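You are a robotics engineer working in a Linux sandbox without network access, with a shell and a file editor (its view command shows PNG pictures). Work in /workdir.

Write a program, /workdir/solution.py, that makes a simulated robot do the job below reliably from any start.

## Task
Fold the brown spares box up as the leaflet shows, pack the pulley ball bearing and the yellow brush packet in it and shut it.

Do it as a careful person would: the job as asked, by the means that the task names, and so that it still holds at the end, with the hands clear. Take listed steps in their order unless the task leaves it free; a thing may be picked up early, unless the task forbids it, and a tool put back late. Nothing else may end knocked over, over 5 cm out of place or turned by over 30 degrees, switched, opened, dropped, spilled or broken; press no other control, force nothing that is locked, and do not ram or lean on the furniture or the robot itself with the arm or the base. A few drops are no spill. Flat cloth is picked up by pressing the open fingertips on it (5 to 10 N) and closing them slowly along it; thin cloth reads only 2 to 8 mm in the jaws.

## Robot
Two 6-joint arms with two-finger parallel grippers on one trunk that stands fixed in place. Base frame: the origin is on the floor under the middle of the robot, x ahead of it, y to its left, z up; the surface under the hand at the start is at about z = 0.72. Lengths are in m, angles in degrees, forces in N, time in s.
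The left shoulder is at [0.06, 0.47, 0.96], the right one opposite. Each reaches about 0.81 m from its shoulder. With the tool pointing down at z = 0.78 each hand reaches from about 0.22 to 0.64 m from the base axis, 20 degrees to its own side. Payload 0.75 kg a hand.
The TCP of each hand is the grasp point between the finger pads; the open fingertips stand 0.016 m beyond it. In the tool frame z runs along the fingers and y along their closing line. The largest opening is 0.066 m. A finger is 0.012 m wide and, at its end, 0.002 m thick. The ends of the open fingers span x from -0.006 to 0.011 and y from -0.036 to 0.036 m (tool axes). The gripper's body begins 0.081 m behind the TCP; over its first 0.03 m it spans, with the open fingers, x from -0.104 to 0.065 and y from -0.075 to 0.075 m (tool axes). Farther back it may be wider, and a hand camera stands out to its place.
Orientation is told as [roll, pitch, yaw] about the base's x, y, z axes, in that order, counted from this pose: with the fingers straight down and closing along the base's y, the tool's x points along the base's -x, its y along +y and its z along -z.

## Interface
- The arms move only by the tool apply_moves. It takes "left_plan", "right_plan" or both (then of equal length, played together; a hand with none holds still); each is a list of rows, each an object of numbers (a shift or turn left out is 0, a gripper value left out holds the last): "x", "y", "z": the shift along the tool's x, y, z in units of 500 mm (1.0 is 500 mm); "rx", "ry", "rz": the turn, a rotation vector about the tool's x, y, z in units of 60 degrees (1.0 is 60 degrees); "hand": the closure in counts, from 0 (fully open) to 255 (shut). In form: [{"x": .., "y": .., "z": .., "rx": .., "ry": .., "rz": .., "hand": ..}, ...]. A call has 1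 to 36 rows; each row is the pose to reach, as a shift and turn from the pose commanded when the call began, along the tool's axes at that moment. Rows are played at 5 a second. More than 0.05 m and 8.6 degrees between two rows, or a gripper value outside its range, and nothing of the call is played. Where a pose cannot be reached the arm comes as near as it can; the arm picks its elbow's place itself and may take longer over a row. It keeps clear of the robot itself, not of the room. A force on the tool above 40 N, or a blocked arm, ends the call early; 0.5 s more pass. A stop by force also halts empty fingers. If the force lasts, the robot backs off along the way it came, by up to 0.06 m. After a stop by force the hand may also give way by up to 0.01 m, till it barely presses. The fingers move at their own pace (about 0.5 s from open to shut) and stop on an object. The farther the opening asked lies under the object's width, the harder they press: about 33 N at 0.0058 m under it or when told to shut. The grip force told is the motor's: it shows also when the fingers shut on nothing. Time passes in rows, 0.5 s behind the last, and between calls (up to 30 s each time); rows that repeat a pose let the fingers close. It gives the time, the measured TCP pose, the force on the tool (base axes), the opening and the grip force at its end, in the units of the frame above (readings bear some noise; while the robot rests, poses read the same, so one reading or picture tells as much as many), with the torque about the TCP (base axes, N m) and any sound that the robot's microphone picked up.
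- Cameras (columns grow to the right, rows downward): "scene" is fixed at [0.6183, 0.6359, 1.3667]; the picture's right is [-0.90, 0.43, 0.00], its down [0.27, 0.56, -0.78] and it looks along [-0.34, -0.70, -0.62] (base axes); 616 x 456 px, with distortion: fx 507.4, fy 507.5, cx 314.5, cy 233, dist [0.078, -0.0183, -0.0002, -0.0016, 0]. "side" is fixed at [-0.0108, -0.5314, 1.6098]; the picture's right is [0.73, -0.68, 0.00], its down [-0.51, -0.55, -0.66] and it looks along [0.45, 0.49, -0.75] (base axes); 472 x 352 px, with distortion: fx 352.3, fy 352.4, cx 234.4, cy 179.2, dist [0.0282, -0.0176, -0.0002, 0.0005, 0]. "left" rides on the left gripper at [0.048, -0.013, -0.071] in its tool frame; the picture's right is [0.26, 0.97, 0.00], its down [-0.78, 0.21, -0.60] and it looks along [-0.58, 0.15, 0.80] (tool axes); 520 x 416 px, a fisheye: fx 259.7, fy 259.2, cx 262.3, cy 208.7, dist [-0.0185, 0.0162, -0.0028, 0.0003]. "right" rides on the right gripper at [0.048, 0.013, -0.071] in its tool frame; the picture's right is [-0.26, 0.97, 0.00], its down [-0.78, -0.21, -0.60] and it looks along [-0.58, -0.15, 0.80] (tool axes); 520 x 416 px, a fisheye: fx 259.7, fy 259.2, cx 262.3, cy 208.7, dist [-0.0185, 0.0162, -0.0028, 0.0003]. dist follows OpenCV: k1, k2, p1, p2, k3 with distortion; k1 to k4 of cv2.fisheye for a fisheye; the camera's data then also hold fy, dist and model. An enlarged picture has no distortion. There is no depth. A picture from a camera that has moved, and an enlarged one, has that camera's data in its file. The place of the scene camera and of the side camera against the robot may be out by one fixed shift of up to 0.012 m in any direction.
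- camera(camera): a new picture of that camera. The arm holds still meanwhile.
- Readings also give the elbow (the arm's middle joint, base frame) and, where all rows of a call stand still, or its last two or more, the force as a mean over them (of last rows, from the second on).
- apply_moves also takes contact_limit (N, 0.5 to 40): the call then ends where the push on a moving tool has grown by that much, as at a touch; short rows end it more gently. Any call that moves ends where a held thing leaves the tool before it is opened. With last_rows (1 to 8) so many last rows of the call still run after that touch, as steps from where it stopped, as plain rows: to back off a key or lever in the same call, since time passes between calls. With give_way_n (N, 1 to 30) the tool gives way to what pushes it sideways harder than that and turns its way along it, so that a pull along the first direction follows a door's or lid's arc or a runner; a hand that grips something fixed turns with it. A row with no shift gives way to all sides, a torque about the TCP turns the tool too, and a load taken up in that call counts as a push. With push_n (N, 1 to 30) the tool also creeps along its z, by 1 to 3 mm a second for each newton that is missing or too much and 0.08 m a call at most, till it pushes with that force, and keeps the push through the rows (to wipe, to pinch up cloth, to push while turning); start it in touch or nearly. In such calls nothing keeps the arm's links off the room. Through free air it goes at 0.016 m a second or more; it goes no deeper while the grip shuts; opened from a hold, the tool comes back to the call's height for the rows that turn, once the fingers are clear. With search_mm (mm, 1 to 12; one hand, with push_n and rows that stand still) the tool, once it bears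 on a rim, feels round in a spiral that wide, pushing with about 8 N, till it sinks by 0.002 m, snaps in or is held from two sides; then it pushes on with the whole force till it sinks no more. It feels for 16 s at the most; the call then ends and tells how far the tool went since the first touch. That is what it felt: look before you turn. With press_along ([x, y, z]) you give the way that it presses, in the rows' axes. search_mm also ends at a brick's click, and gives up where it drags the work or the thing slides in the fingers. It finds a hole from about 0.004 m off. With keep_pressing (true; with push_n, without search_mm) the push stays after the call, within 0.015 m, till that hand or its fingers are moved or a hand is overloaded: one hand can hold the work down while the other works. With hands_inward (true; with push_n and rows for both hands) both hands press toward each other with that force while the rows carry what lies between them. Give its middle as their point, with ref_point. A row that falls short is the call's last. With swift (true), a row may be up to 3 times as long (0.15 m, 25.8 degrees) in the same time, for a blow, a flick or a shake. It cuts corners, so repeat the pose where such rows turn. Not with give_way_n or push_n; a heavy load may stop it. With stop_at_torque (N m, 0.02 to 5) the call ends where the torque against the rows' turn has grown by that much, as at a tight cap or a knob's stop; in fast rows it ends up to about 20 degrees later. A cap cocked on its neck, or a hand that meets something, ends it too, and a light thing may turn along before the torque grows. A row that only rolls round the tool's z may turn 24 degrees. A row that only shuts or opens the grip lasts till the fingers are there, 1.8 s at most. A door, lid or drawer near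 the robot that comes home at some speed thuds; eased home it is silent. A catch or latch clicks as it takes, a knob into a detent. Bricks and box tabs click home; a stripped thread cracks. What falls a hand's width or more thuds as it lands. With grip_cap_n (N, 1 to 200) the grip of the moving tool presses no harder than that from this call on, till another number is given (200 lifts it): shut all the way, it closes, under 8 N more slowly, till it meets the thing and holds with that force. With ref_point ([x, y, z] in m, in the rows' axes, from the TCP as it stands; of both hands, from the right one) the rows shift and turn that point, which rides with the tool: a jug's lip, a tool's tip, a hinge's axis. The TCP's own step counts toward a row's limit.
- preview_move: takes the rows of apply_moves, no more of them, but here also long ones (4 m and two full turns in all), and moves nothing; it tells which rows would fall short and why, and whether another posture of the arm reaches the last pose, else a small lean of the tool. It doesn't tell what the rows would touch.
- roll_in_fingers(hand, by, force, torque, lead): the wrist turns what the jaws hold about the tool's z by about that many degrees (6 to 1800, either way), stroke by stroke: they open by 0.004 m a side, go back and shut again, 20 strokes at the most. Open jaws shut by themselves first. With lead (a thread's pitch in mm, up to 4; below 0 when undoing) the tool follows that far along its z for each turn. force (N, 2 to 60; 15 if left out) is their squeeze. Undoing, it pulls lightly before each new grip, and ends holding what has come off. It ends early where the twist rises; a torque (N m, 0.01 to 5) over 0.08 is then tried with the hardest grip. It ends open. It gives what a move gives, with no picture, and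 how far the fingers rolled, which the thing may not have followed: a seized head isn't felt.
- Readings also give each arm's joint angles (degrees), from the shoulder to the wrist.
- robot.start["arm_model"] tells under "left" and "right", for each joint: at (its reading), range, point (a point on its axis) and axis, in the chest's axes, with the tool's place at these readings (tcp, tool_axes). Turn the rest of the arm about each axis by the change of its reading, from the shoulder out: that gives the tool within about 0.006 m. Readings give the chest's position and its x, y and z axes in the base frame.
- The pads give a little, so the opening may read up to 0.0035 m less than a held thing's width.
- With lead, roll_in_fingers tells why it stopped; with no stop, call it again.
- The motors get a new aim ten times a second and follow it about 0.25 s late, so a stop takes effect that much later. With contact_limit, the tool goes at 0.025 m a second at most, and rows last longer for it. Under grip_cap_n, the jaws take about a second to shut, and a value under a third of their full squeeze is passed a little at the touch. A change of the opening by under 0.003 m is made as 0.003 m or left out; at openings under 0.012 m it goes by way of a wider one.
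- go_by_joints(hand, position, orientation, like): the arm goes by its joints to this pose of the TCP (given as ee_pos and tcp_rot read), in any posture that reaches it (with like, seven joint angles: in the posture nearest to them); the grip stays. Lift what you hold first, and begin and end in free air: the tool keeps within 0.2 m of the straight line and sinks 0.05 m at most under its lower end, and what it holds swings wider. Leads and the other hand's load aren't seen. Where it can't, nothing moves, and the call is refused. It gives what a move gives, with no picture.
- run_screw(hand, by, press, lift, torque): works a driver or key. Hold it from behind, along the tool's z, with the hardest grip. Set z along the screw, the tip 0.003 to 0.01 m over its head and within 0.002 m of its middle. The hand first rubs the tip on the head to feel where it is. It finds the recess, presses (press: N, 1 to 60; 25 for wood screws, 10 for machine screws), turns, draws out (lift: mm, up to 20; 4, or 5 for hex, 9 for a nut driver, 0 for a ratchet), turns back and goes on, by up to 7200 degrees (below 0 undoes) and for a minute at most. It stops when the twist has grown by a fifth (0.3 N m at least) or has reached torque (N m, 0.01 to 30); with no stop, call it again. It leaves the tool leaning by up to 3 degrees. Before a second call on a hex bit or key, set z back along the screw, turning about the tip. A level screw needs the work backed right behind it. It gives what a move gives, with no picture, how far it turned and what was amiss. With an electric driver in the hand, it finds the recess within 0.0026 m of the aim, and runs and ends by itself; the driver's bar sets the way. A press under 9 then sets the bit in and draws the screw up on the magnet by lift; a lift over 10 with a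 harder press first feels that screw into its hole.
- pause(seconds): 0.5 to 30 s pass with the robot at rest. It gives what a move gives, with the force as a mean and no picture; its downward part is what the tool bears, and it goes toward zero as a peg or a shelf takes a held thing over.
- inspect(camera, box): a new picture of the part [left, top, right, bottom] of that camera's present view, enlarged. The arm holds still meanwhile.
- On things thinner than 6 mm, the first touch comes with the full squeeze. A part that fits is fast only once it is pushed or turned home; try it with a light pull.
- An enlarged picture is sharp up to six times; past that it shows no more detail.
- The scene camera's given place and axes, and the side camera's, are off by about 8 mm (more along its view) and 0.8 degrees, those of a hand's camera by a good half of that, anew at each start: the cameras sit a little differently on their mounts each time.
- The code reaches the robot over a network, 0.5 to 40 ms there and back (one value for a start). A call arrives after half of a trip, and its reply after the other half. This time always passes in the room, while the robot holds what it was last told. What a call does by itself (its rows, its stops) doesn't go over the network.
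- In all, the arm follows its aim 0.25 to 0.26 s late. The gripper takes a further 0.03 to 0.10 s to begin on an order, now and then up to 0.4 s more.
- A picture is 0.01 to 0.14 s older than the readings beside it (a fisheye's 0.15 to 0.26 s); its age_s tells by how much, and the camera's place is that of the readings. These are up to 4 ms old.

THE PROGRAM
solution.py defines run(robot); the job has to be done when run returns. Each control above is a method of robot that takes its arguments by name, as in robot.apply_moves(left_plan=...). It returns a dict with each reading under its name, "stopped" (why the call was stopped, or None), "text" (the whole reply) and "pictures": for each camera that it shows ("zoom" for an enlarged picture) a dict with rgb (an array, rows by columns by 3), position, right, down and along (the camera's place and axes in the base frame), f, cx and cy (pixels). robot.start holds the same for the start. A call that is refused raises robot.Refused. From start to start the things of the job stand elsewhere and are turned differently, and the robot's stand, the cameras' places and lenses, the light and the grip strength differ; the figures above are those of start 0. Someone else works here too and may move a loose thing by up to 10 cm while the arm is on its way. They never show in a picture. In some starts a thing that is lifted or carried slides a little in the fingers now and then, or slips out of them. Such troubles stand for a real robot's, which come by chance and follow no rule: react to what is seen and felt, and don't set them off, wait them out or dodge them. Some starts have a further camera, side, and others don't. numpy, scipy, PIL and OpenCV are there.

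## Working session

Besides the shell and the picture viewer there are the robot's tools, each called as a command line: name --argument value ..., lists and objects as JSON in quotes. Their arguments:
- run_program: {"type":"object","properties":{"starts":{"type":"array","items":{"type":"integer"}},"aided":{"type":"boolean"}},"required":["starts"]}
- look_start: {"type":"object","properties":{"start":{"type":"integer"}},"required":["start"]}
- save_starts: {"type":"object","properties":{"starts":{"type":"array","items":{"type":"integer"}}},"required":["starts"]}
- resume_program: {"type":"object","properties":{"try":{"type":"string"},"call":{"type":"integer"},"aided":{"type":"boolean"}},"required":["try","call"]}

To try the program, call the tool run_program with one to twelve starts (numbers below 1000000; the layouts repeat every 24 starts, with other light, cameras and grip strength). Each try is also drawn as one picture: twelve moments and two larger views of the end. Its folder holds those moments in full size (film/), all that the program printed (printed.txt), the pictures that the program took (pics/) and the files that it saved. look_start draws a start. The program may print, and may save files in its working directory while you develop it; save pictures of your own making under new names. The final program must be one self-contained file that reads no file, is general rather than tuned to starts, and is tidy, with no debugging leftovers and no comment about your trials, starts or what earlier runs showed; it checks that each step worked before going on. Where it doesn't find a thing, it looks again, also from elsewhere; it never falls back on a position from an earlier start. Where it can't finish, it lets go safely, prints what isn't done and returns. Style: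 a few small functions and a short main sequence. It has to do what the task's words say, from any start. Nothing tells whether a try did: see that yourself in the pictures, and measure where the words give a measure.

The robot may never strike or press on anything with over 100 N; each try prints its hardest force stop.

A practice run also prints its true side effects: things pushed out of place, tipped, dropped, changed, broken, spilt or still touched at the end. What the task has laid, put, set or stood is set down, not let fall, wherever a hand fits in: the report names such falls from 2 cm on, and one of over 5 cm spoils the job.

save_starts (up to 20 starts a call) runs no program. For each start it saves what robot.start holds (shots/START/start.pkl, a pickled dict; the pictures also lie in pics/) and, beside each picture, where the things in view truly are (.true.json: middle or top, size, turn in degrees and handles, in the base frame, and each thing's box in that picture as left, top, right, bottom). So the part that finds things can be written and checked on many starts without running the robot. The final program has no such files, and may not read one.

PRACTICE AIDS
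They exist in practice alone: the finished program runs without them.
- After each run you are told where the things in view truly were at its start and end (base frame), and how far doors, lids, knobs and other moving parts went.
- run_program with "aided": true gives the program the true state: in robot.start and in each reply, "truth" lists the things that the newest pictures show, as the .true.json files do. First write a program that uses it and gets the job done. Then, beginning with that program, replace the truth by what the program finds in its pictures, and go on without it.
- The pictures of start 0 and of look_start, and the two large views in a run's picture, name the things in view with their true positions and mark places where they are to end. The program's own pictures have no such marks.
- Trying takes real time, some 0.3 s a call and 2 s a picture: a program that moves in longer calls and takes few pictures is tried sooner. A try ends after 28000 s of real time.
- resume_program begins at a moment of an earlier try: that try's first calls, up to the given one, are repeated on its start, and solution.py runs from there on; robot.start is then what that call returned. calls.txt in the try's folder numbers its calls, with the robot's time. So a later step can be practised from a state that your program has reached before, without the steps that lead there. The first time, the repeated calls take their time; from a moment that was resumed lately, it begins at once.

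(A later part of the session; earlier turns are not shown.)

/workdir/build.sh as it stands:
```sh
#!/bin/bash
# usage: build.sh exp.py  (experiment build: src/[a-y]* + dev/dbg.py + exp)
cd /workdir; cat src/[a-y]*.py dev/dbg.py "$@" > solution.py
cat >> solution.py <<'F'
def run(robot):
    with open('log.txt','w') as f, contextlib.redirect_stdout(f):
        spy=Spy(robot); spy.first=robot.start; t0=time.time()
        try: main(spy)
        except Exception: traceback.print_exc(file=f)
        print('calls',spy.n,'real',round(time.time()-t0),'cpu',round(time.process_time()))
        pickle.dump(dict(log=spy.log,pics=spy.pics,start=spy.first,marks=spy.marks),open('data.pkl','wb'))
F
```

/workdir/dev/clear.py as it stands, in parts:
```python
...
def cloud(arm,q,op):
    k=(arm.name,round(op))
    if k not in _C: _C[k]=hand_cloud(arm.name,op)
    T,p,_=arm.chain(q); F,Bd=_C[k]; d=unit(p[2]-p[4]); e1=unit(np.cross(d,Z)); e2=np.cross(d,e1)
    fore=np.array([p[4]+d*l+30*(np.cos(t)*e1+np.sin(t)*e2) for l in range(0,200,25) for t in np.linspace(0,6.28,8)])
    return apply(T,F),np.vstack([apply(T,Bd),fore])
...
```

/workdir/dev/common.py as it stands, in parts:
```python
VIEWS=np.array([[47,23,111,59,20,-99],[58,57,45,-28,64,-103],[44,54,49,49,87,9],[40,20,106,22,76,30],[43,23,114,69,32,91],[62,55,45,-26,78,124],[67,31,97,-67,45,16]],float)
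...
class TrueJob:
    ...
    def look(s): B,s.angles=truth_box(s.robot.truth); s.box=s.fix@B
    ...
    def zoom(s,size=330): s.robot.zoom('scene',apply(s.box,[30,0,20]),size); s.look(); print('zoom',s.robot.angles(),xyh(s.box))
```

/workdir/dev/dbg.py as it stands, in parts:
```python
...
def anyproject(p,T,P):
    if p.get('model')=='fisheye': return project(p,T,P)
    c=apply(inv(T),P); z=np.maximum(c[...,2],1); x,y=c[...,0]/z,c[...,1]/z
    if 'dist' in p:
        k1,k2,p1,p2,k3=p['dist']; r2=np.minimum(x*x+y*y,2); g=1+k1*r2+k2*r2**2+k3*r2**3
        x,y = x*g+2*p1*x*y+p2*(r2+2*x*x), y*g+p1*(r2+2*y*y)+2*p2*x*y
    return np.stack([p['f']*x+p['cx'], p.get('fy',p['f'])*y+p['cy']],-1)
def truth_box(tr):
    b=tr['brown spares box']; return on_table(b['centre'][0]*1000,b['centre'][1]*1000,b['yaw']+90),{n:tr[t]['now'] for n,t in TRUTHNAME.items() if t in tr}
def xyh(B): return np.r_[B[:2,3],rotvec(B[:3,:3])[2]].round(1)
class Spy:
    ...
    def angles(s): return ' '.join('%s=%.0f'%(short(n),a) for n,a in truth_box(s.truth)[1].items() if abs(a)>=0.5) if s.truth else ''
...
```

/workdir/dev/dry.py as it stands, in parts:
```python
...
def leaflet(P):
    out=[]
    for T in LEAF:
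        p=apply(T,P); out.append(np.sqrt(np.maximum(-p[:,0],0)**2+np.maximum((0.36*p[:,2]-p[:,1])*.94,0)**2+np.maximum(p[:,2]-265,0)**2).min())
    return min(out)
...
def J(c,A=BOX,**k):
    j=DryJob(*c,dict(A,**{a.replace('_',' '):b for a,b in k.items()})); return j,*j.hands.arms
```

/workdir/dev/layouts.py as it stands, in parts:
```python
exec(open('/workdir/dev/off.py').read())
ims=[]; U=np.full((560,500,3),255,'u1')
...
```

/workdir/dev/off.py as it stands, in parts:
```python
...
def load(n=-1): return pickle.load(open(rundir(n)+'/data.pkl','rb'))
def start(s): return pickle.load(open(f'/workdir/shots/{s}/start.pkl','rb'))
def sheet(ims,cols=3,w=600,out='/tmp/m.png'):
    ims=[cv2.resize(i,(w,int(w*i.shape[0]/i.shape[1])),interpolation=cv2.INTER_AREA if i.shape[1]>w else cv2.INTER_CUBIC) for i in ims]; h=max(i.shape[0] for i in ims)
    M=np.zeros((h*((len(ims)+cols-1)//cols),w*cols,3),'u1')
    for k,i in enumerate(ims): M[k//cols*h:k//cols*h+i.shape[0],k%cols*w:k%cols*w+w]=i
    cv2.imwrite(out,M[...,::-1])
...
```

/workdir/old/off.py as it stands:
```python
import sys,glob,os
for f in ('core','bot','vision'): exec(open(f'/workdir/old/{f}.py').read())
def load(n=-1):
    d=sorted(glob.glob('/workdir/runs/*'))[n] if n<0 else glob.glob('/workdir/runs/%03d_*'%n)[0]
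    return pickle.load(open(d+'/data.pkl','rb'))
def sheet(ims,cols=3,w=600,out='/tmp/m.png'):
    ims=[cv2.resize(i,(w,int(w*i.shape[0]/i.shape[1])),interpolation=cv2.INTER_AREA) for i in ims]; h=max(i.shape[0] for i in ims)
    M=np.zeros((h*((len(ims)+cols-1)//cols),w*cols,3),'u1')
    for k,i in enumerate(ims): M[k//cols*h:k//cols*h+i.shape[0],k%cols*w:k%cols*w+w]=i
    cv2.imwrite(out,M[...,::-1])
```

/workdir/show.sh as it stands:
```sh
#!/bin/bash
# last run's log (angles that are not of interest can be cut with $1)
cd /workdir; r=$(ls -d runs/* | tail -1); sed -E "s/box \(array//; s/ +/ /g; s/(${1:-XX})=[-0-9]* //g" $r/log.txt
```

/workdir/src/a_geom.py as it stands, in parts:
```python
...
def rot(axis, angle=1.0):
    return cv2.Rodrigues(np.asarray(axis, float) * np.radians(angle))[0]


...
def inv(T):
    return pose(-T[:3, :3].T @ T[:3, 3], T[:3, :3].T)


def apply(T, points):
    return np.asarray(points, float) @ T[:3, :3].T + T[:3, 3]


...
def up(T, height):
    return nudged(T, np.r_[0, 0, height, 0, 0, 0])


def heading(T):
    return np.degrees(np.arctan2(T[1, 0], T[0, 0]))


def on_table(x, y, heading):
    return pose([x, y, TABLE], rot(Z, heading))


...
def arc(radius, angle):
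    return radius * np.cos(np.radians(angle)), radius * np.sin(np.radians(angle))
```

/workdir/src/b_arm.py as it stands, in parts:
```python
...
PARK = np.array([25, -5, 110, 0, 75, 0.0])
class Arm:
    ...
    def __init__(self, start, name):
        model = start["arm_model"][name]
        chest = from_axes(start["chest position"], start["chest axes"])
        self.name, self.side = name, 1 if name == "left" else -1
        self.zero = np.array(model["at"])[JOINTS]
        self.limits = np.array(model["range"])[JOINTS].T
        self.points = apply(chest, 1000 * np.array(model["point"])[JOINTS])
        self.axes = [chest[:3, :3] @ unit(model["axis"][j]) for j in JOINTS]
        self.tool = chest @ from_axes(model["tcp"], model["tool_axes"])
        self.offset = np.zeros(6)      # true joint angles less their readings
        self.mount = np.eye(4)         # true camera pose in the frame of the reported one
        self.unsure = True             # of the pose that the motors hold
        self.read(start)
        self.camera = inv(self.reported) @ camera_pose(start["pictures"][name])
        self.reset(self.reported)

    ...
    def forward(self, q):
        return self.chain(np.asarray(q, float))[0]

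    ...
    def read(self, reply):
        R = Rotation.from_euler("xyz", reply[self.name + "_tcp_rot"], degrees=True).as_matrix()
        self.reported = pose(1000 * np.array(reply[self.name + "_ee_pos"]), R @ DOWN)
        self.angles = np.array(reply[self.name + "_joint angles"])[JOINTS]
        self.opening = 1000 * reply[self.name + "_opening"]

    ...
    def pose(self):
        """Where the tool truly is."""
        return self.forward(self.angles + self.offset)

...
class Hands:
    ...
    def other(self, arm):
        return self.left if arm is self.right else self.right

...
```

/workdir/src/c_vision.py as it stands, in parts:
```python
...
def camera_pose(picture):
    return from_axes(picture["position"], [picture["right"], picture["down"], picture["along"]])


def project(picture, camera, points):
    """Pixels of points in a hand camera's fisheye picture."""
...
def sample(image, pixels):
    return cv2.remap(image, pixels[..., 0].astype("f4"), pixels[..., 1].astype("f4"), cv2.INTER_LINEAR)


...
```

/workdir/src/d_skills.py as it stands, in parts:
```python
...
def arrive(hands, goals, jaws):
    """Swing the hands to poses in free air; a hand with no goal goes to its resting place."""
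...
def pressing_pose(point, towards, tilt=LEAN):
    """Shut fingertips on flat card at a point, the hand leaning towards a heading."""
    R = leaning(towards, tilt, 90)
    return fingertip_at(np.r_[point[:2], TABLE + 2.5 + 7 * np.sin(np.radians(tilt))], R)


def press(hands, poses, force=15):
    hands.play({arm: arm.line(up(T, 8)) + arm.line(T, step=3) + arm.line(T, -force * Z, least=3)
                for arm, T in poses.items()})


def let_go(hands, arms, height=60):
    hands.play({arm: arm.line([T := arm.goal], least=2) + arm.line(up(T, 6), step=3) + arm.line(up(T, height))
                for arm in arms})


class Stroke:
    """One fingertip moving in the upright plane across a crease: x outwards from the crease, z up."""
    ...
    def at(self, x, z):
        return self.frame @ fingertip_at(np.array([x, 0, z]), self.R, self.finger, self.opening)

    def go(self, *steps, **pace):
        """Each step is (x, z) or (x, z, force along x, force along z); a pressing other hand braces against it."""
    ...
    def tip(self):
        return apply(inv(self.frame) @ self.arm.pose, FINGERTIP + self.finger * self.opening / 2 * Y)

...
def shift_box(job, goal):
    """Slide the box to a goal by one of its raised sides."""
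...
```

```bash
cd /workdir && cat > dev/e25.py <<'E'
def trials(job,name,W,crease,w,hold,cases):
    h=job.hands; H=h.other(W); robot=job.robot; job.look()
    fr=lambda: job.box@pose([*crease[:2],0],rot(Z,crease[2]))
    held=pressing_pose(apply(job.box,[*hold[:2],0]),heading(fr())+180,hold[2])
    arrive(h,{H:up(held,60),W:Stroke(h,W,fr(),0,15,40).at(w+20,70)},{H:0,W:40}); press(h,{H:held},20)
    for tilt,push,down in cases:
        job.look(); s=Stroke(h,W,fr(),0,tilt,40); print(name,'tilt',tilt,'push',push,'a0',job.angles[name],end=': ')
        def say():
            job.look(); a=job.angles[name]; t=apply(inv(fr())@s.frame,s.tip()); p=rot(Y,a)@(t-[0,0,1.5])-[w,0,0]
            print('a%.0f (%.1f %.1f)'%(a,p[0],p[2]),end=' ')
        s.go((w+5,10)); s.go((w+4,0),(w+4,0,0,-4),step=3,least=2); z0=s.tip()[2]
        s.go((w,z0,-push,-down),least=5); x0,_,z1=s.tip(); say(); lift=0
        for a in (6,13,19,25,31,37,43):
            P=np.add(arc(w,a),(x0-w,z0)); s.go((*P,-push,-push*np.tan(np.radians(a))+lift),least=3); say(); x,_,zz=s.tip()
            lift+=np.clip(.7*(P[1]-zz),-2,2); slip=np.hypot(x+w-x0,zz-z1)<w-5
            if slip: break
        s.go((x,zz+1),(w+8,zz+5),least=3); job.look(); print('-> lift %.1f'%lift,'slip' if slip else 'ok','rest',job.angles[name])
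        s.go((w+4,30),(w-14,30),(w-10,12),(w-8,3),(w-8,3,0,-4),(w-8,14),step=6)
    s.go((w+20,70)); let_go(h,[H])
def main(robot):
    job=TrueJob(robot,33,'packed'); h=hands=job.hands; L,R=h.arms
    cases=[(15,8,3),(15,6,3),(15,11,3),(10,8,3),(22,8,3)]
    trials(job,'flap',L,(213.5,5,0),31,(124,-25,28),cases)
    job.look(); shift_box(job,on_table(275,80,-12)); job.zoom()
    trials(job,'left wing',L,(168,77,90),31.6,(160,-20,32),cases)
E
./build.sh dev/common.py dev/e25.py
```

```text
(no output)
```

resume_program --try "033_start3" --call 400 --aided true

```text
start 3: the program ran to its end; ended at 984 s after 103 calls; force stops 0; side effects: none; picture: runs/055_start3/film.png
truly, at the start (base frame, m): brown spares box middle [0.324, -0.033, 0.721], turned -92.0 degrees; pulley ball bearing middle [0.393, 0.183, 0.731], turned 169.0 degrees; brown spares box inside top [0.325, -0.033, 0.723], turned -92.0 degrees; yellow brush packet middle [0.416, -0.233, 0.731], turned -55.0 degrees; brown spares box right back ear middle [0.401, -0.136, 0.721], turned to 0.0 degrees (shut 90.0, open 0.0); brown spares box right side middle [0.32, -0.134, 0.721], turned to 0.0 degrees (shut 90.0, open 0.0); brown spares box right lid wing middle [0.48, -0.129, 0.721], turned to 0.0 degrees (shut 90.0, open 0.0); brown spares box left side middle [0.327, 0.068, 0.721], turned to 0.0 degrees (shut 90.0, open 0.0); brown spares box right front ear middle [0.238, -0.131, 0.721], turned to -0.0 degrees (shut 90.0, open 0.0); brown spares box left back ear middle [0.407, 0.065, 0.721], turned to 0.0 degrees (shut 90.0, open 0.0); brown spares box back wall middle [0.405, -0.035, 0.721], turned to -0.0 degrees (shut 90.0, open 0.0); brown spares box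 left front ear middle [0.244, 0.071, 0.721], turned to -0.0 degrees (shut 90.0, open 0.0); brown spares box lid middle [0.481, -0.038, 0.721], turned to -0.0 degrees (shut 90.0, open 0.0); brown spares box left lid wing middle [0.486, 0.053, 0.721], turned to 0.0 degrees (shut 90.0, open 0.0); brown spares box front wall middle [0.242, -0.03, 0.721], turned to -0.0 degrees (shut 90.0, open 0.0); brown spares box wall top middle [0.219, -0.03, 0.721], turned to -0.0 degrees (shut 90.0, open 0.0)
truly, at the end (base frame, m): brown spares box middle [0.28, 0.086, 0.721], turned -103.0 degrees; pulley ball bearing middle [0.289, 0.118, 0.734], turned 66.0 degrees; brown spares box inside top [0.282, 0.086, 0.723], turned -103.0 degrees; yellow brush packet middle [0.276, 0.053, 0.734], turned 167.0 degrees; brown spares box right lid wing middle [0.419, -0.023, 0.736], turned to 98.3 degrees (shut 90.0, open 0.0); brown spares box lid middle [0.433, 0.051, 0.721], turned to 0.0 degrees (shut 90.0, open 0.0); brown spares box left lid wing middle [0.456, 0.138, 0.726], turned to 17.9 degrees (shut 90.0, open 0.0); brown spares box lid flap middle [0.502, 0.034, 0.725], turned to 12.9 degrees (shut 90.0, open 0.0); brown spares box back wall middle [0.359, 0.068, 0.721], turned to 0.0 degrees (shut 90.0, open 0.0); brown spares box right back ear middle [0.323, 0.015, 0.741], turned to 90.0 degrees (shut 90.0, open 0.0); brown spares box left back ear middle [0.351, 0.131, 0.741], turned to 87.1 degrees (shut 90.0, open 0.0); brown spares box right side middle [0.261, 0.007, 0.741], turned to 89.2 degrees (shut 90.0, open 0.0); brown spares box left side middle [0.299, 0.166, 0.741], turned to 89.0 degrees (shut 90.0, open 0.0); brown spares box inner wall middle [0.227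, 0.099, 0.742], turned to 98.4 degrees (shut 90.0, open 0.0); brown spares box wall top middle [0.223, 0.1, 0.761], turned to 80.4 degrees (shut 90.0, open 0.0); brown spares box right front ear middle [0.21, 0.044, 0.741], turned to 89.5 degrees (shut 90.0, open 0.0)
truly, parts that move: brown spares box right back ear turns from 90 (shut) to 0 (open) degrees: 0 at the start, 0 to 90.1 on the way, 90 at the end; brown spares box right side turns from 90 (shut) to 0 (open) degrees: 0 at the start, 0 to 89.7 on the way, 89.2 at the end; brown spares box right lid wing turns from 90 (shut) to 0 (open) degrees: 0 at the start, 0 to 98.5 on the way, 98.3 at the end; brown spares box left side turns from 90 (shut) to 0 (open) degrees: 0 at the start, 0 to 89.2 on the way, 89 at the end; brown spares box right front ear turns from 90 (shut) to 0 (open) degrees: -0 at the start, -0 to 89.5 on the way, 89.5 at the end; brown spares box left back ear turns from 90 (shut) to 0 (open) degrees: 0 at the start, 0 to 87.2 on the way, 87.1 at the end; brown spares box back wall turns from 90 (shut) to 0 (open) degrees: -0 at the start, -0.2 to 0.3 on the way, 0 at the end; brown spares box left front ear turns from 90 (shut) to 0 (open) degrees: -0 at the start, -0 to 89.5 on the way, 89.5 at the end
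```

```bash
cd /workdir && ./show.sh 'LBE|RBE|LFE|RFE|front|rim|inner|LS|RS' | grep -v pinch
```

```text
flap tilt 15 push 8 a0 0.5: a0 (-1.5 -1.8) a3 (-1.7 -1.3) a8 (-1.6 -1.4) a14 (-1.1 -1.0) a16 (-1.1 -1.2) a27 (-0.8 -1.2) a36 (-0.8 -1.2) a46 (-0.9 -1.2) -> lift 6.0 ok rest 21.6
flap tilt 15 push 6 a0 11.5: a12 (-1.5 -7.8) a19 (-4.0 -6.8) a25 (-4.6 -6.4) a33 (-5.8 -6.2) a39 (-6.5 -6.6) a43 (-6.3 -5.9) a48 (-6.5 -5.4) a54 (-6.6 -4.5) -> lift 4.2 ok rest 24.6
flap tilt 15 push 11 a0 12.1: a12 (-3.6 -6.9) a14 (-4.3 -6.7) a55 (-16.6 -6.1) -> lift -1.1 slip rest 27.0
flap tilt 10 push 8 a0 12.9: a13 (-3.5 -7.5) a18 (-4.6 -7.4) a24 (-4.9 -7.5) a40 (-7.0 -7.3) a51 (-11.6 -7.3) -> lift -0.1 slip rest 22.0
flap tilt 22 push 8 a0 13.2: a19 (-6.6 -10.0) a41 (-17.1 -8.4) -> lift -0.7 slip rest 20.5
zoom flap=13 RW=98 [272.2 83.7 -11.8]
left wing tilt 15 push 8 a0 0.3: a0 (-0.8 -1.5) a2 (-0.5 -1.0) a6 (-1.2 -1.3) a12 (-0.7 -1.8) a23 (-0.6 -1.3) a28 (-0.9 -1.5) a42 (-1.4 -1.0) a82 (-1.3 -1.1) -> lift 3.1 ok rest 40.2
left wing tilt 15 push 6 a0 18.0: a28 (-11.4 -12.6) a67 (-27.9 -3.9) -> lift -0.7 slip rest 29.8
left wing tilt 15 push 11 a0 17.8: a70 (-32.4 -2.7) a76 (-32.7 0.2) a76 (-32.7 -0.1) a77 (-32.4 1.6) a77 (-32.0 1.7) a77 (-30.7 2.0) a77 (-30.4 2.4) a77 (-30.3 2.2) -> lift 13.4 ok rest 40.1
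left wing tilt 10 push 8 a0 18.5: a19 (-7.2 -10.2) a64 (-27.0 -6.7) -> lift -0.2 slip rest 30.6
left wing tilt 22 push 8 a0 17.5: a55 (-28.9 -6.1) a68 (-32.0 -1.1) -> lift 1.9 slip rest 29.3
calls 503 real 238 cpu 5
```

```bash
cd /workdir
ls shots old; cat dev/layouts.py | head -30; cat > /tmp/t2.py <<'E'
exec(open('/workdir/dev/off.py').read())
ims=[]
gx,gy=np.meshgrid(np.arange(800,100,-2.),np.arange(600,-600,-2.),indexing='ij'); G=np.stack([gx,gy,0*gx+720],-1)
for s in range(24):
    st=start(s); p=st['pictures']['scene']; im=sample(p['rgb'],anyproject(p,camera_pose(p),G))
    for x,y in((325,380),(325,-380)): cv2.circle(im,(int((600-y)/2),int((800-x)/2)),14,(0,255,0),1)
    cv2.putText(im,str(s),(5,25),0,.9,(255,255,0),2); ims.append(im)
sheet(ims,4,440)
print({k:v for k,v in p.items() if k!='rgb'})
E
python /tmp/t2.py
```

```text
old:
bot.py
core.py
e1.py
e2.py
e3.py
off.py
vision.py

shots:
0
1
10
11
12
13
14
15
16
17
18
19
2
20
21
22
23
3
4
5
6
7
8
9
exec(open('/workdir/dev/off.py').read())
ims=[]; U=np.full((560,500,3),255,'u1')
px=lambda P:np.round(np.c_[250-np.asarray(P)[:,1]*500,480-np.asarray(P)[:,0]*500]).astype('i4')
def rect(t): 
    c=np.array(t['centre']); s=t['size']; return apply(pose(c,rot(Z,t['yaw'])),[[a*s[0]/2,b*s[1]/2,0] for a,b in((1,1),(1,-1),(-1,-1),(-1,1))])
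ALL={}
for s in range(24):
    tr={}
    for f in glob.glob(f'shots/{s}/pics/*.true.json'):
        for t in json.load(open(f))['things']: tr[t['name'].replace('brown spares box ','')]=t
    ALL[s]=tr
    im=np.full((480,500,3),255,'u1')
    for g in np.arange(0,1,.1): cv2.polylines(im,[px([[g,-.5],[g,.5]]),px([[0,g-.5],[1,g-.5]])],0,(225,225,225))
    cv2.polylines(im,[px([[.19,-.5],[.19,.5]])],0,(0,0,0))
    B,_=truth_box(tr)
    for n,(_,_,_,poly) in PANELS.items(): cv2.polylines(im,[px(apply(B,np.c_[np.array(poly)/1000,np.zeros(len(poly))]))],1,(160,100,20))
    for n,t in tr.items():
        if 'size' in t and 'centre' in t and n!='brown spares box':
            col={'l':(0,0,255),'p':(255,0,0),'y':(200,200,0)}.get(n[0],(0,200,0))
            cv2.polylines(im,[px(rect(t))],1,col,2); cv2.polylines(U,[px(rect(t))],1,col,1)
    cv2.putText(im,str(s),(5,400),0,1,(0,0,0),2); ims.append(im[20:420])
for g in np.arange(0,1,.1): cv2.polylines(U,[px([[g,-.5],[g,.5]]),px([[0,g-.5],[1,g-.5]])],0,(200,200,200))
pickle.dump(ALL,open('dev/all.pkl','wb'))
sheet(ims+[U[20:420]],5,380)
print({n for tr in ALL.values() for n in tr})
{'position': array([0.5411, 0.6329, 1.3679]), 'right': array([-0.9599,  0.2802,  0.    ]), 'down': array([ 0.1729,  0.5924, -0.7868]), 'along': array([-0.2205, -0.7553, -0.6172]), 'f': 556.4, 'cx': 314.5, 'cy': 233.0, 'fy': 556.5, 'dist': array([ 0.078 , -0.0183, -0.0002, -0.0016,  0.    ]), 'model': 'radial', 'age_s': 0.026}
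```

View /tmp/m.png

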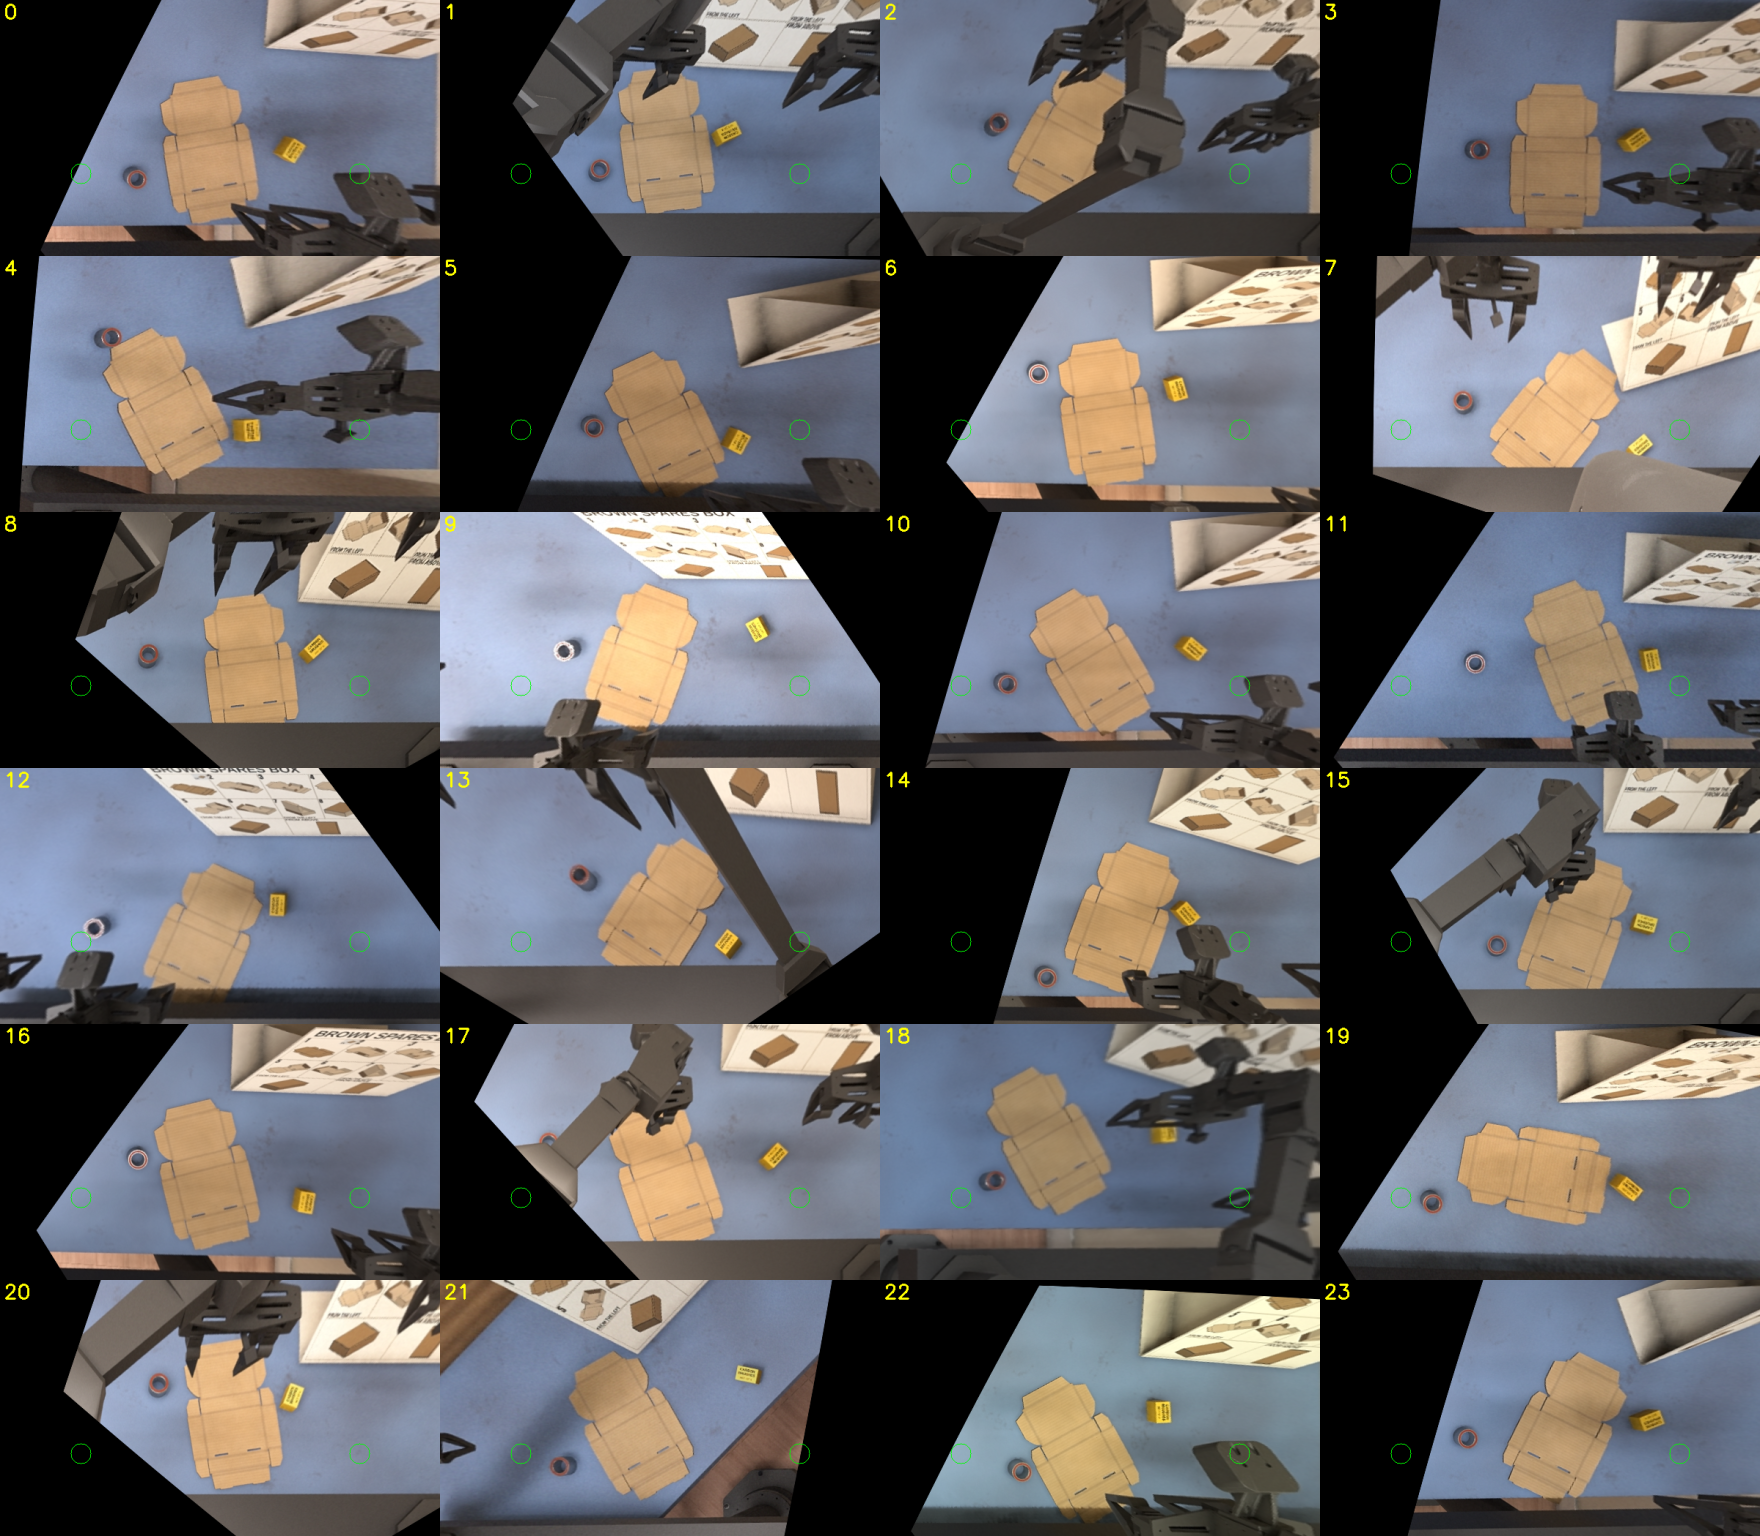

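```bash
cd /workdir && grep -h -E "pinch|ear |squeezed|grip" runs/0{20,21,29,33,50}_start3/log.txt | cut -c1-110 | head -24; cat runs/029_start3/log.txt | cut -c1-150; cat > /tmp/t3.py <<'E'
exec(open('/workdir/dev/dry.py').read())
exec(open('/workdir/dev/common.py').read())
A=pickle.load(open('dev/all.pkl','rb'))
for s,tr in A.items():
    B,_=truth_box(tr); print(s,xyh(B),[(np.array(tr[n]['centre'][:2])*1000).round().tolist()+[tr[n]['yaw']] for n in('pulley ball bearing','yellow brush packet')],[(n,t['centre'],t['yaw']) for n,t in tr.items() if 'leaf' in n])
j,L,R=J((305,0,80))
for a in(L,R):
  for q in list(VIEWS)+[PARK]:
    T=a.forward(q); C=T@a.camera; c=np.vstack(cloud(a,q,66)); hit=C[:3,3]+T[:3,2]*(720-C[2,3])/T[2,2]
    print(a.name,T[:3,3].round(),'cam',C[:3,3].round(),'axis hit',hit[:2].round(),'look hit',(C[:3,3]+C[:3,2]*(720-C[2,3])/C[2,2])[:2].round(),'leaf',round(leaflet(c)),'low',round(c[:,2].min()-720))
E
python /tmp/t3.py
```

```text
#98 pinch 2.1 l err [-1.6  0.9 -2.4] F [-1.  2.  2.] op 2.1 LS=90 LFE=-8 LBE=-8 RS=87 RFE=-13 RBE=-13 box (arr
#105 ear l err [-9.1 -3.8  1.9] F [-8.  4.  5.] op 0.0 front=1 rim=1 LS=91 LFE=90 LBE=-8 RS=78 RFE=-13 RBE=-13
#113 ear l err [-2.4 -2.5 -0.7] F [ 13. -12.  -6.] op 0.0 rim=1 LS=89 LFE=53 LBE=157 RS=76 RFE=-13 RBE=-13 box
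#121 ear r err [-18.7   3.2  -3. ] F [-11.  -5.   5.] op 0.0 front=-8 rim=4 inner=2 back=2 LS=72 LFE=53 LBE=91
#129 ear r err [ 35.  -25.6   5.3] F [20.  7. -2.] op 0.0 inner=1 LS=72 LFE=53 LBE=90 RS=98 RFE=14 RBE=18 box 
#105 pinch 1.7 l err [ 0.8  0.3 -0.1] F [ 0. -0.  5.] op 1.7 LS=90 LFE=-8 LBE=-8 RS=86 RFE=-13 RBE=-13 box (ar
#113 pinch 1.7 l err [ 1.4 -0.9 -0.2] F [1. 1. 5.] op 1.7 rim=0 LS=86 LFE=-8 LBE=-8 RS=86 RFE=-13 RBE=-13 box 
#114 ear l err [-0.5 -2.1  0.7] F [5. 4. 3.] op 1.7 rim=1 LS=86 LFE=-8 LBE=150 RS=86 RFE=-13 RBE=-13 box (arra
#125 pinch 1.9 r err [-1.5 -0.9 -1.7] F [ 1. -1.  7.] op 1.9 rim=1 LS=85 LFE=-9 LBE=87 RS=86 RFE=-13 RBE=-13 b
#126 ear r err [-2.9 -1.6  0.3] F [-12.   6.   4.] op 1.7 rim=1 back=1 LS=87 LFE=150 LBE=87 RS=86 RFE=-13 RBE=
#136 pinch 1.7 r err [-1. -2. -1.] F [-9. 10.  4.] op 1.7 rim=1 LS=85 LFE=87 LBE=87 RS=90 RFE=-13 RBE=-13 box 
#144 pinch 1.7 l err [-1.9 -2.  -1.1] F [-5. -6.  3.] op 1.7 rim=1 LS=85 LFE=87 LBE=87 RS=86 RFE=-13 RBE=-12 b
#145 ear l err [ 5.  -2.5 -0.8] F [16. 13.  2.] op 1.7 rim=1 LS=85 LFE=87 LBE=87 RS=86 RFE=-13 RBE=151 box (ar
#156 pinch 1.7 r err [-0.4  0.5  0.2] F [-1.  1.  5.] op 1.7 rim=1 LS=85 LFE=87 LBE=87 RS=86 RFE=-13 RBE=90 bo
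#157 ear r err [-3.7 -2.4  0.8] F [-18.  14.   5.] op 1.7 rim=1 LS=85 LFE=87 LBE=87 RS=86 RFE=151 RBE=90 box (
#226 pinch 1.7 l err [ 0.9  0.3 -1.4] F [ 5. -3.  6.] op 1.7 front=89 rim=80 inner=99 LS=89 LFE=90 LBE=87 RS=9
#332 pinch 1.9 r err [-1.2  0.3 -0.9] F [1. 1. 6.] op 1.9 front=89 rim=80 inner=99 LS=89 LFE=90 LBE=87 RS=90 R
grip 50.9 0 -0.7870390233247804
grip 37.0 -54.0 -90.78703902332478
#403 pinch 1.7 r err [ 2.7  2.  -0. ] F [ 3. -3.  5.] op 1.7 front=89 rim=80 inner=99 flap=0 LS=89 LFE=90 LBE=
#442 pinch 1.7 r err [-0.6  0.9 -0.4] F [-0. -1.  6.] op 1.7 front=89 rim=80 inner=98 flap=1 LS=89 LFE=90 LBE=
#468 pinch 1.7 r err [-2.9  0.2 -2. ] F [-6.  6.  4.] op 1.7 front=89 rim=80 inner=98 flap=49 LS=89 LFE=90 LBE
over [-38.7  -1.8  41. ] [91.0, 79.1, 15.2, 98.2, 87.0] [ -8. -12.   5.] 49.6 0.1 0
(-37, 31, 0, -4) [-38.3   0.1  29.9] [90.0, 90.1, 21.1, 94.2, 89.0] [-3. -5.  5.] 50.0 0.0 0
(-33, 21, 0, -3) [-35.   -0.4  21.8] [89.9, 98.1, 25.3, 93.1, 90.4] [1. 4. 8.] 50.2 0.0 0
36 [-32.4  -0.1  20.5] [90.4, 97.3, 28.7, 92.4, 90.4] [-10. -16.   8.] 37.0 2.7 0
  * call 197 stopped stopped in row 4 (right hand): the held thing left the tool; the commanded pose is now the measured one
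28 [-24.    3.   15.2] [90.7, 97.9, 47.2, 91.8, 90.4] [2. 1. 1.] 27.0 3.9 0
  * call 199 stopped stopped in row 3 (right hand): the held thing left the tool; the commanded pose is now the measured one
22 [-18.4   4.3  14.9] [90.3, 97.1, 56.7, 90.6, 90.4] [ 8.  9. -0.] 21.7 7.9 0
16 [-13.9   4.3  15.9] [88.3, 94.2, 63.9, 89.4, 89.5] [ 7.  9. -5.] 19.400000000000002 19.9 0
shut [-11.3   5.4  17.8] [88.4, 85.3, 77.3, 89.7, 88.4] [ 8. 10. -4.] 16.9 27.1 1
zoom front=88 rim=85 inner=77 back=1 LS=88 LFE=90 LBE=87 RS=88 RFE=89 RBE=90 [342.4  22.   91.2]
roll 8 [-8.4  5.8 17.9] [89.9, 69.9, 110.1, 89.5, 87.8] [ 6.  8. -2.] 9.700000000000001 27.9 0
  * call 205 heard click, click
roll 0 [-7.4  6.  15.5] [90.1, 80.2, 100.4, 89.8, 88.3] [-10. -17.   4.] 8.6 23.8 0
roll -6 [-7.9  6.3 16.1] [90.6, 80.3, 100.3, 90.0, 88.4] [-11. -20.   6.] 8.9 25.3 1
roll 0 [-8.6  7.6 16.3] [89.9, 80.2, 100.3, 89.5, 88.4] [ 8.  7. -2.] 8.6 23.6 0
open [-12.6   4.   15.9] [89.3, 79.9, 98.8, 89.5, 88.4] [ 7.  9. -6.] 30.599999999999998 0.0 0
zoom front=89 rim=80 inner=99 LS=88 LFE=90 LBE=87 RS=88 RFE=90 RBE=90 [344.4  23.   92.2]
MARK rolled call 214
calls 214 real 64 cpu 1
0 [343.  21.   9.] [[320.0, 235.0, -49.0], [394.0, -184.0, -34.0]] []
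1 [364. -24.   7.] [[324.0, 164.0, -160.0], [423.0, -178.0, 115.0]] []
2 [382. 117. -28.] [[453.0, 305.0, 26.0], [482.0, -140.0, 180.0]] []
3 [324. -33.  -2.] [[393.0, 183.0, 169.0], [416.0, -233.0, -55.0]] []
4 [358. 149.  28.] [[574.0, 334.0, 160.0], [333.0, -31.0, 5.0]] []
5 [298. -29.  26.] [[338.0, 191.0, -116.0], [306.0, -195.0, 153.0]] []
6 [332. -19.   9.] [[489.0, 179.0, 162.0], [452.0, -191.0, -163.0]] []
7 [327. -17. -39.] [[399.0, 208.0, 121.0], [277.0, -275.0, 130.0]] [('leaflet', [0.59, -0.403, 0.853], -73.0)]
8 [334. -76.   7.] [[406.0, 209.0, -98.0], [423.0, -239.0, -47.0]] [('leaflet', [0.641, -0.42, 0.853], -94.0)]
9 [330.  73. -21.] [[401.0, 252.0, -11.0], [457.0, -264.0, 28.0]] []
10 [331.  -1.  30.] [[319.0, 263.0, -98.0], [407.0, -241.0, 50.0]] []
11 [ 367. -107.   21.] [[392.0, 202.0, -75.0], [401.0, -275.0, 11.0]] []
12 [279.  65. -24.] [[357.0, 327.0, -165.0], [418.0, -160.0, -3.0]] []
13 [357.  23. -33.] [[479.0, 203.0, 75.0], [299.0, -191.0, -38.0]] []
14 [354. -36. -20.] [[239.0, 162.0, 176.0], [413.0, -212.0, 42.0]] []
15 [316. -63. -20.] [[312.0, 137.0, -77.0], [367.0, -257.0, 74.0]] [('leaflet', [0.714, -0.367, 0.853], -91.0)]
16 [357.  27.  15.] [[447.0, 229.0, 38.0], [342.0, -221.0, 172.0]] []
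17 [329. -14.  19.] [[457.0, 315.0, 86.0], [417.0, -285.0, 137.0]] []
18 [429. 135.  29.] [[359.0, 318.0, -130.0], [489.0, -146.0, -177.0]] []
19 [399. -20.  81.] [[325.0, 304.0, 34.0], [377.0, -205.0, -129.0]] []
20 [377. -39.   9.] [[497.0, 169.0, 68.0], [464.0, -188.0, -21.0]] [('leaflet', [0.658, -0.425, 0.853], -90.0)]
21 [377.  69.  29.] [[311.0, 265.0, -132.0], [549.0, -236.0, -103.0]] []
22 [300.  51.  29.] [[291.0, 235.0, 17.0], [450.0, -141.0, -178.0]] []
23 [326. -35. -27.] [[350.0, 219.0, 92.0], [390.0, -260.0, 111.0]] []
left [357.  65. 849.] cam [339. 148. 873.] axis hit [371.  29.] look hit [ 466. -425.] leaf 226 low 104
left [465. -20. 838.] cam [470.   1. 923.] axis hit [586.   1.] look hit [455. -52.] leaf 127 low 99
left [352. -21. 891.] cam [353.  31. 961.] axis hit [ 134. -145.] look hit [ 355. -147.] leaf 122 low 135
left [270. 199. 871.] cam [262. 192. 958.] axis hit [129. 175.] look hit [289. 214.] leaf 215 low 133
left [332.  81. 844.] cam [359.  95. 926.] axis hit [354. -86.] look hit [289.  64.] leaf 232 low 102
left [411.  -7. 851.] cam [369. -65. 902.] axis hit [450. -34.] look hit [522. 155.] leaf 149 low 105
left [383.  43. 871.] cam [328. 100. 909.] axis hit [544.  70.] look hit [ 612. -207.] leaf 222 low 114
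left [353. 333. 987.] cam [ 303.  342. 1058.] axis hit [303. 342.] look hit [551. 299.] leaf 283 low 251
right [357. -66. 849.] cam [ 338. -146.  872.] axis hit [370. -28.] look hit [463. 420.] leaf 107 low 104
right [465.  20. 838.] cam [470.  -2. 921.] axis hit [585.  -2.] look hit [455.  49.] leaf 141 low 99
right [352.  21. 891.] cam [353. -30. 960.] axis hit [134. 146.] look hit [354. 149.] leaf 100 low 135
right [ 270. -199.  871.] cam [ 262. -191.  957.] axis hit [ 129. -174.] look hit [ 288. -212.] leaf 58 low 133
right [332. -81. 844.] cam [360. -95. 924.] axis hit [355.  85.] look hit [291. -64.] leaf 95 low 102
right [411.   7. 851.] cam [370.  64. 900.] axis hit [451.  33.] look hit [ 524. -154.] leaf 158 low 105
right [383. -43. 871.] cam [328. -99. 907.] axis hit [543. -70.] look hit [607. 202.] leaf 179 low 114
right [ 353. -334.  987.] cam [ 303. -342. 1056.] axis hit [ 303. -342.] look hit [ 549. -297.] leaf 152 low 251
```

```bash
cd /workdir && cat > /tmp/t4.py <<'E'
exec(open('/workdir/dev/off.py').read())
A=pickle.load(open('dev/all.pkl','rb')); ims=[]; print(A[0]['pulley ball bearing'],A[0]['yellow brush packet'])
for cam,n in(('left','pulley ball bearing'),('right','yellow brush packet')):
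  for s in range(24):
    p=start(s)['pictures'][cam]; c=np.array(A[s][n]['centre'])*1000
    gx,gy=np.meshgrid(np.arange(60,-60,-.75),np.arange(60,-60,-.75),indexing='ij'); G=np.stack([gx+c[0],gy+c[1],0*gx+742],-1)
    im=sample(p['rgb'],project(p,camera_pose(p),G)); cv2.putText(im,str(s),(2,14),0,.5,(255,255,0),1); ims.append(im)
sheet(ims,8,200)
E
python /tmp/t4.py
```

```text
{'name': 'pulley ball bearing', 'centre': [0.32, 0.235, 0.731], 'size': [0.052, 0.052, 0.022], 'yaw': -49.0, 'tilt': 0, 'foot_top_z': [0.72, 0.742], 'box': [301, 40, 353, 89]} {'name': 'yellow brush packet', 'centre': [0.394, -0.184, 0.731], 'size': [0.056, 0.038, 0.022], 'yaw': -34.0, 'tilt': 0, 'foot_top_z': [0.72, 0.742], 'box': [8, 51, 52, 113]}
```

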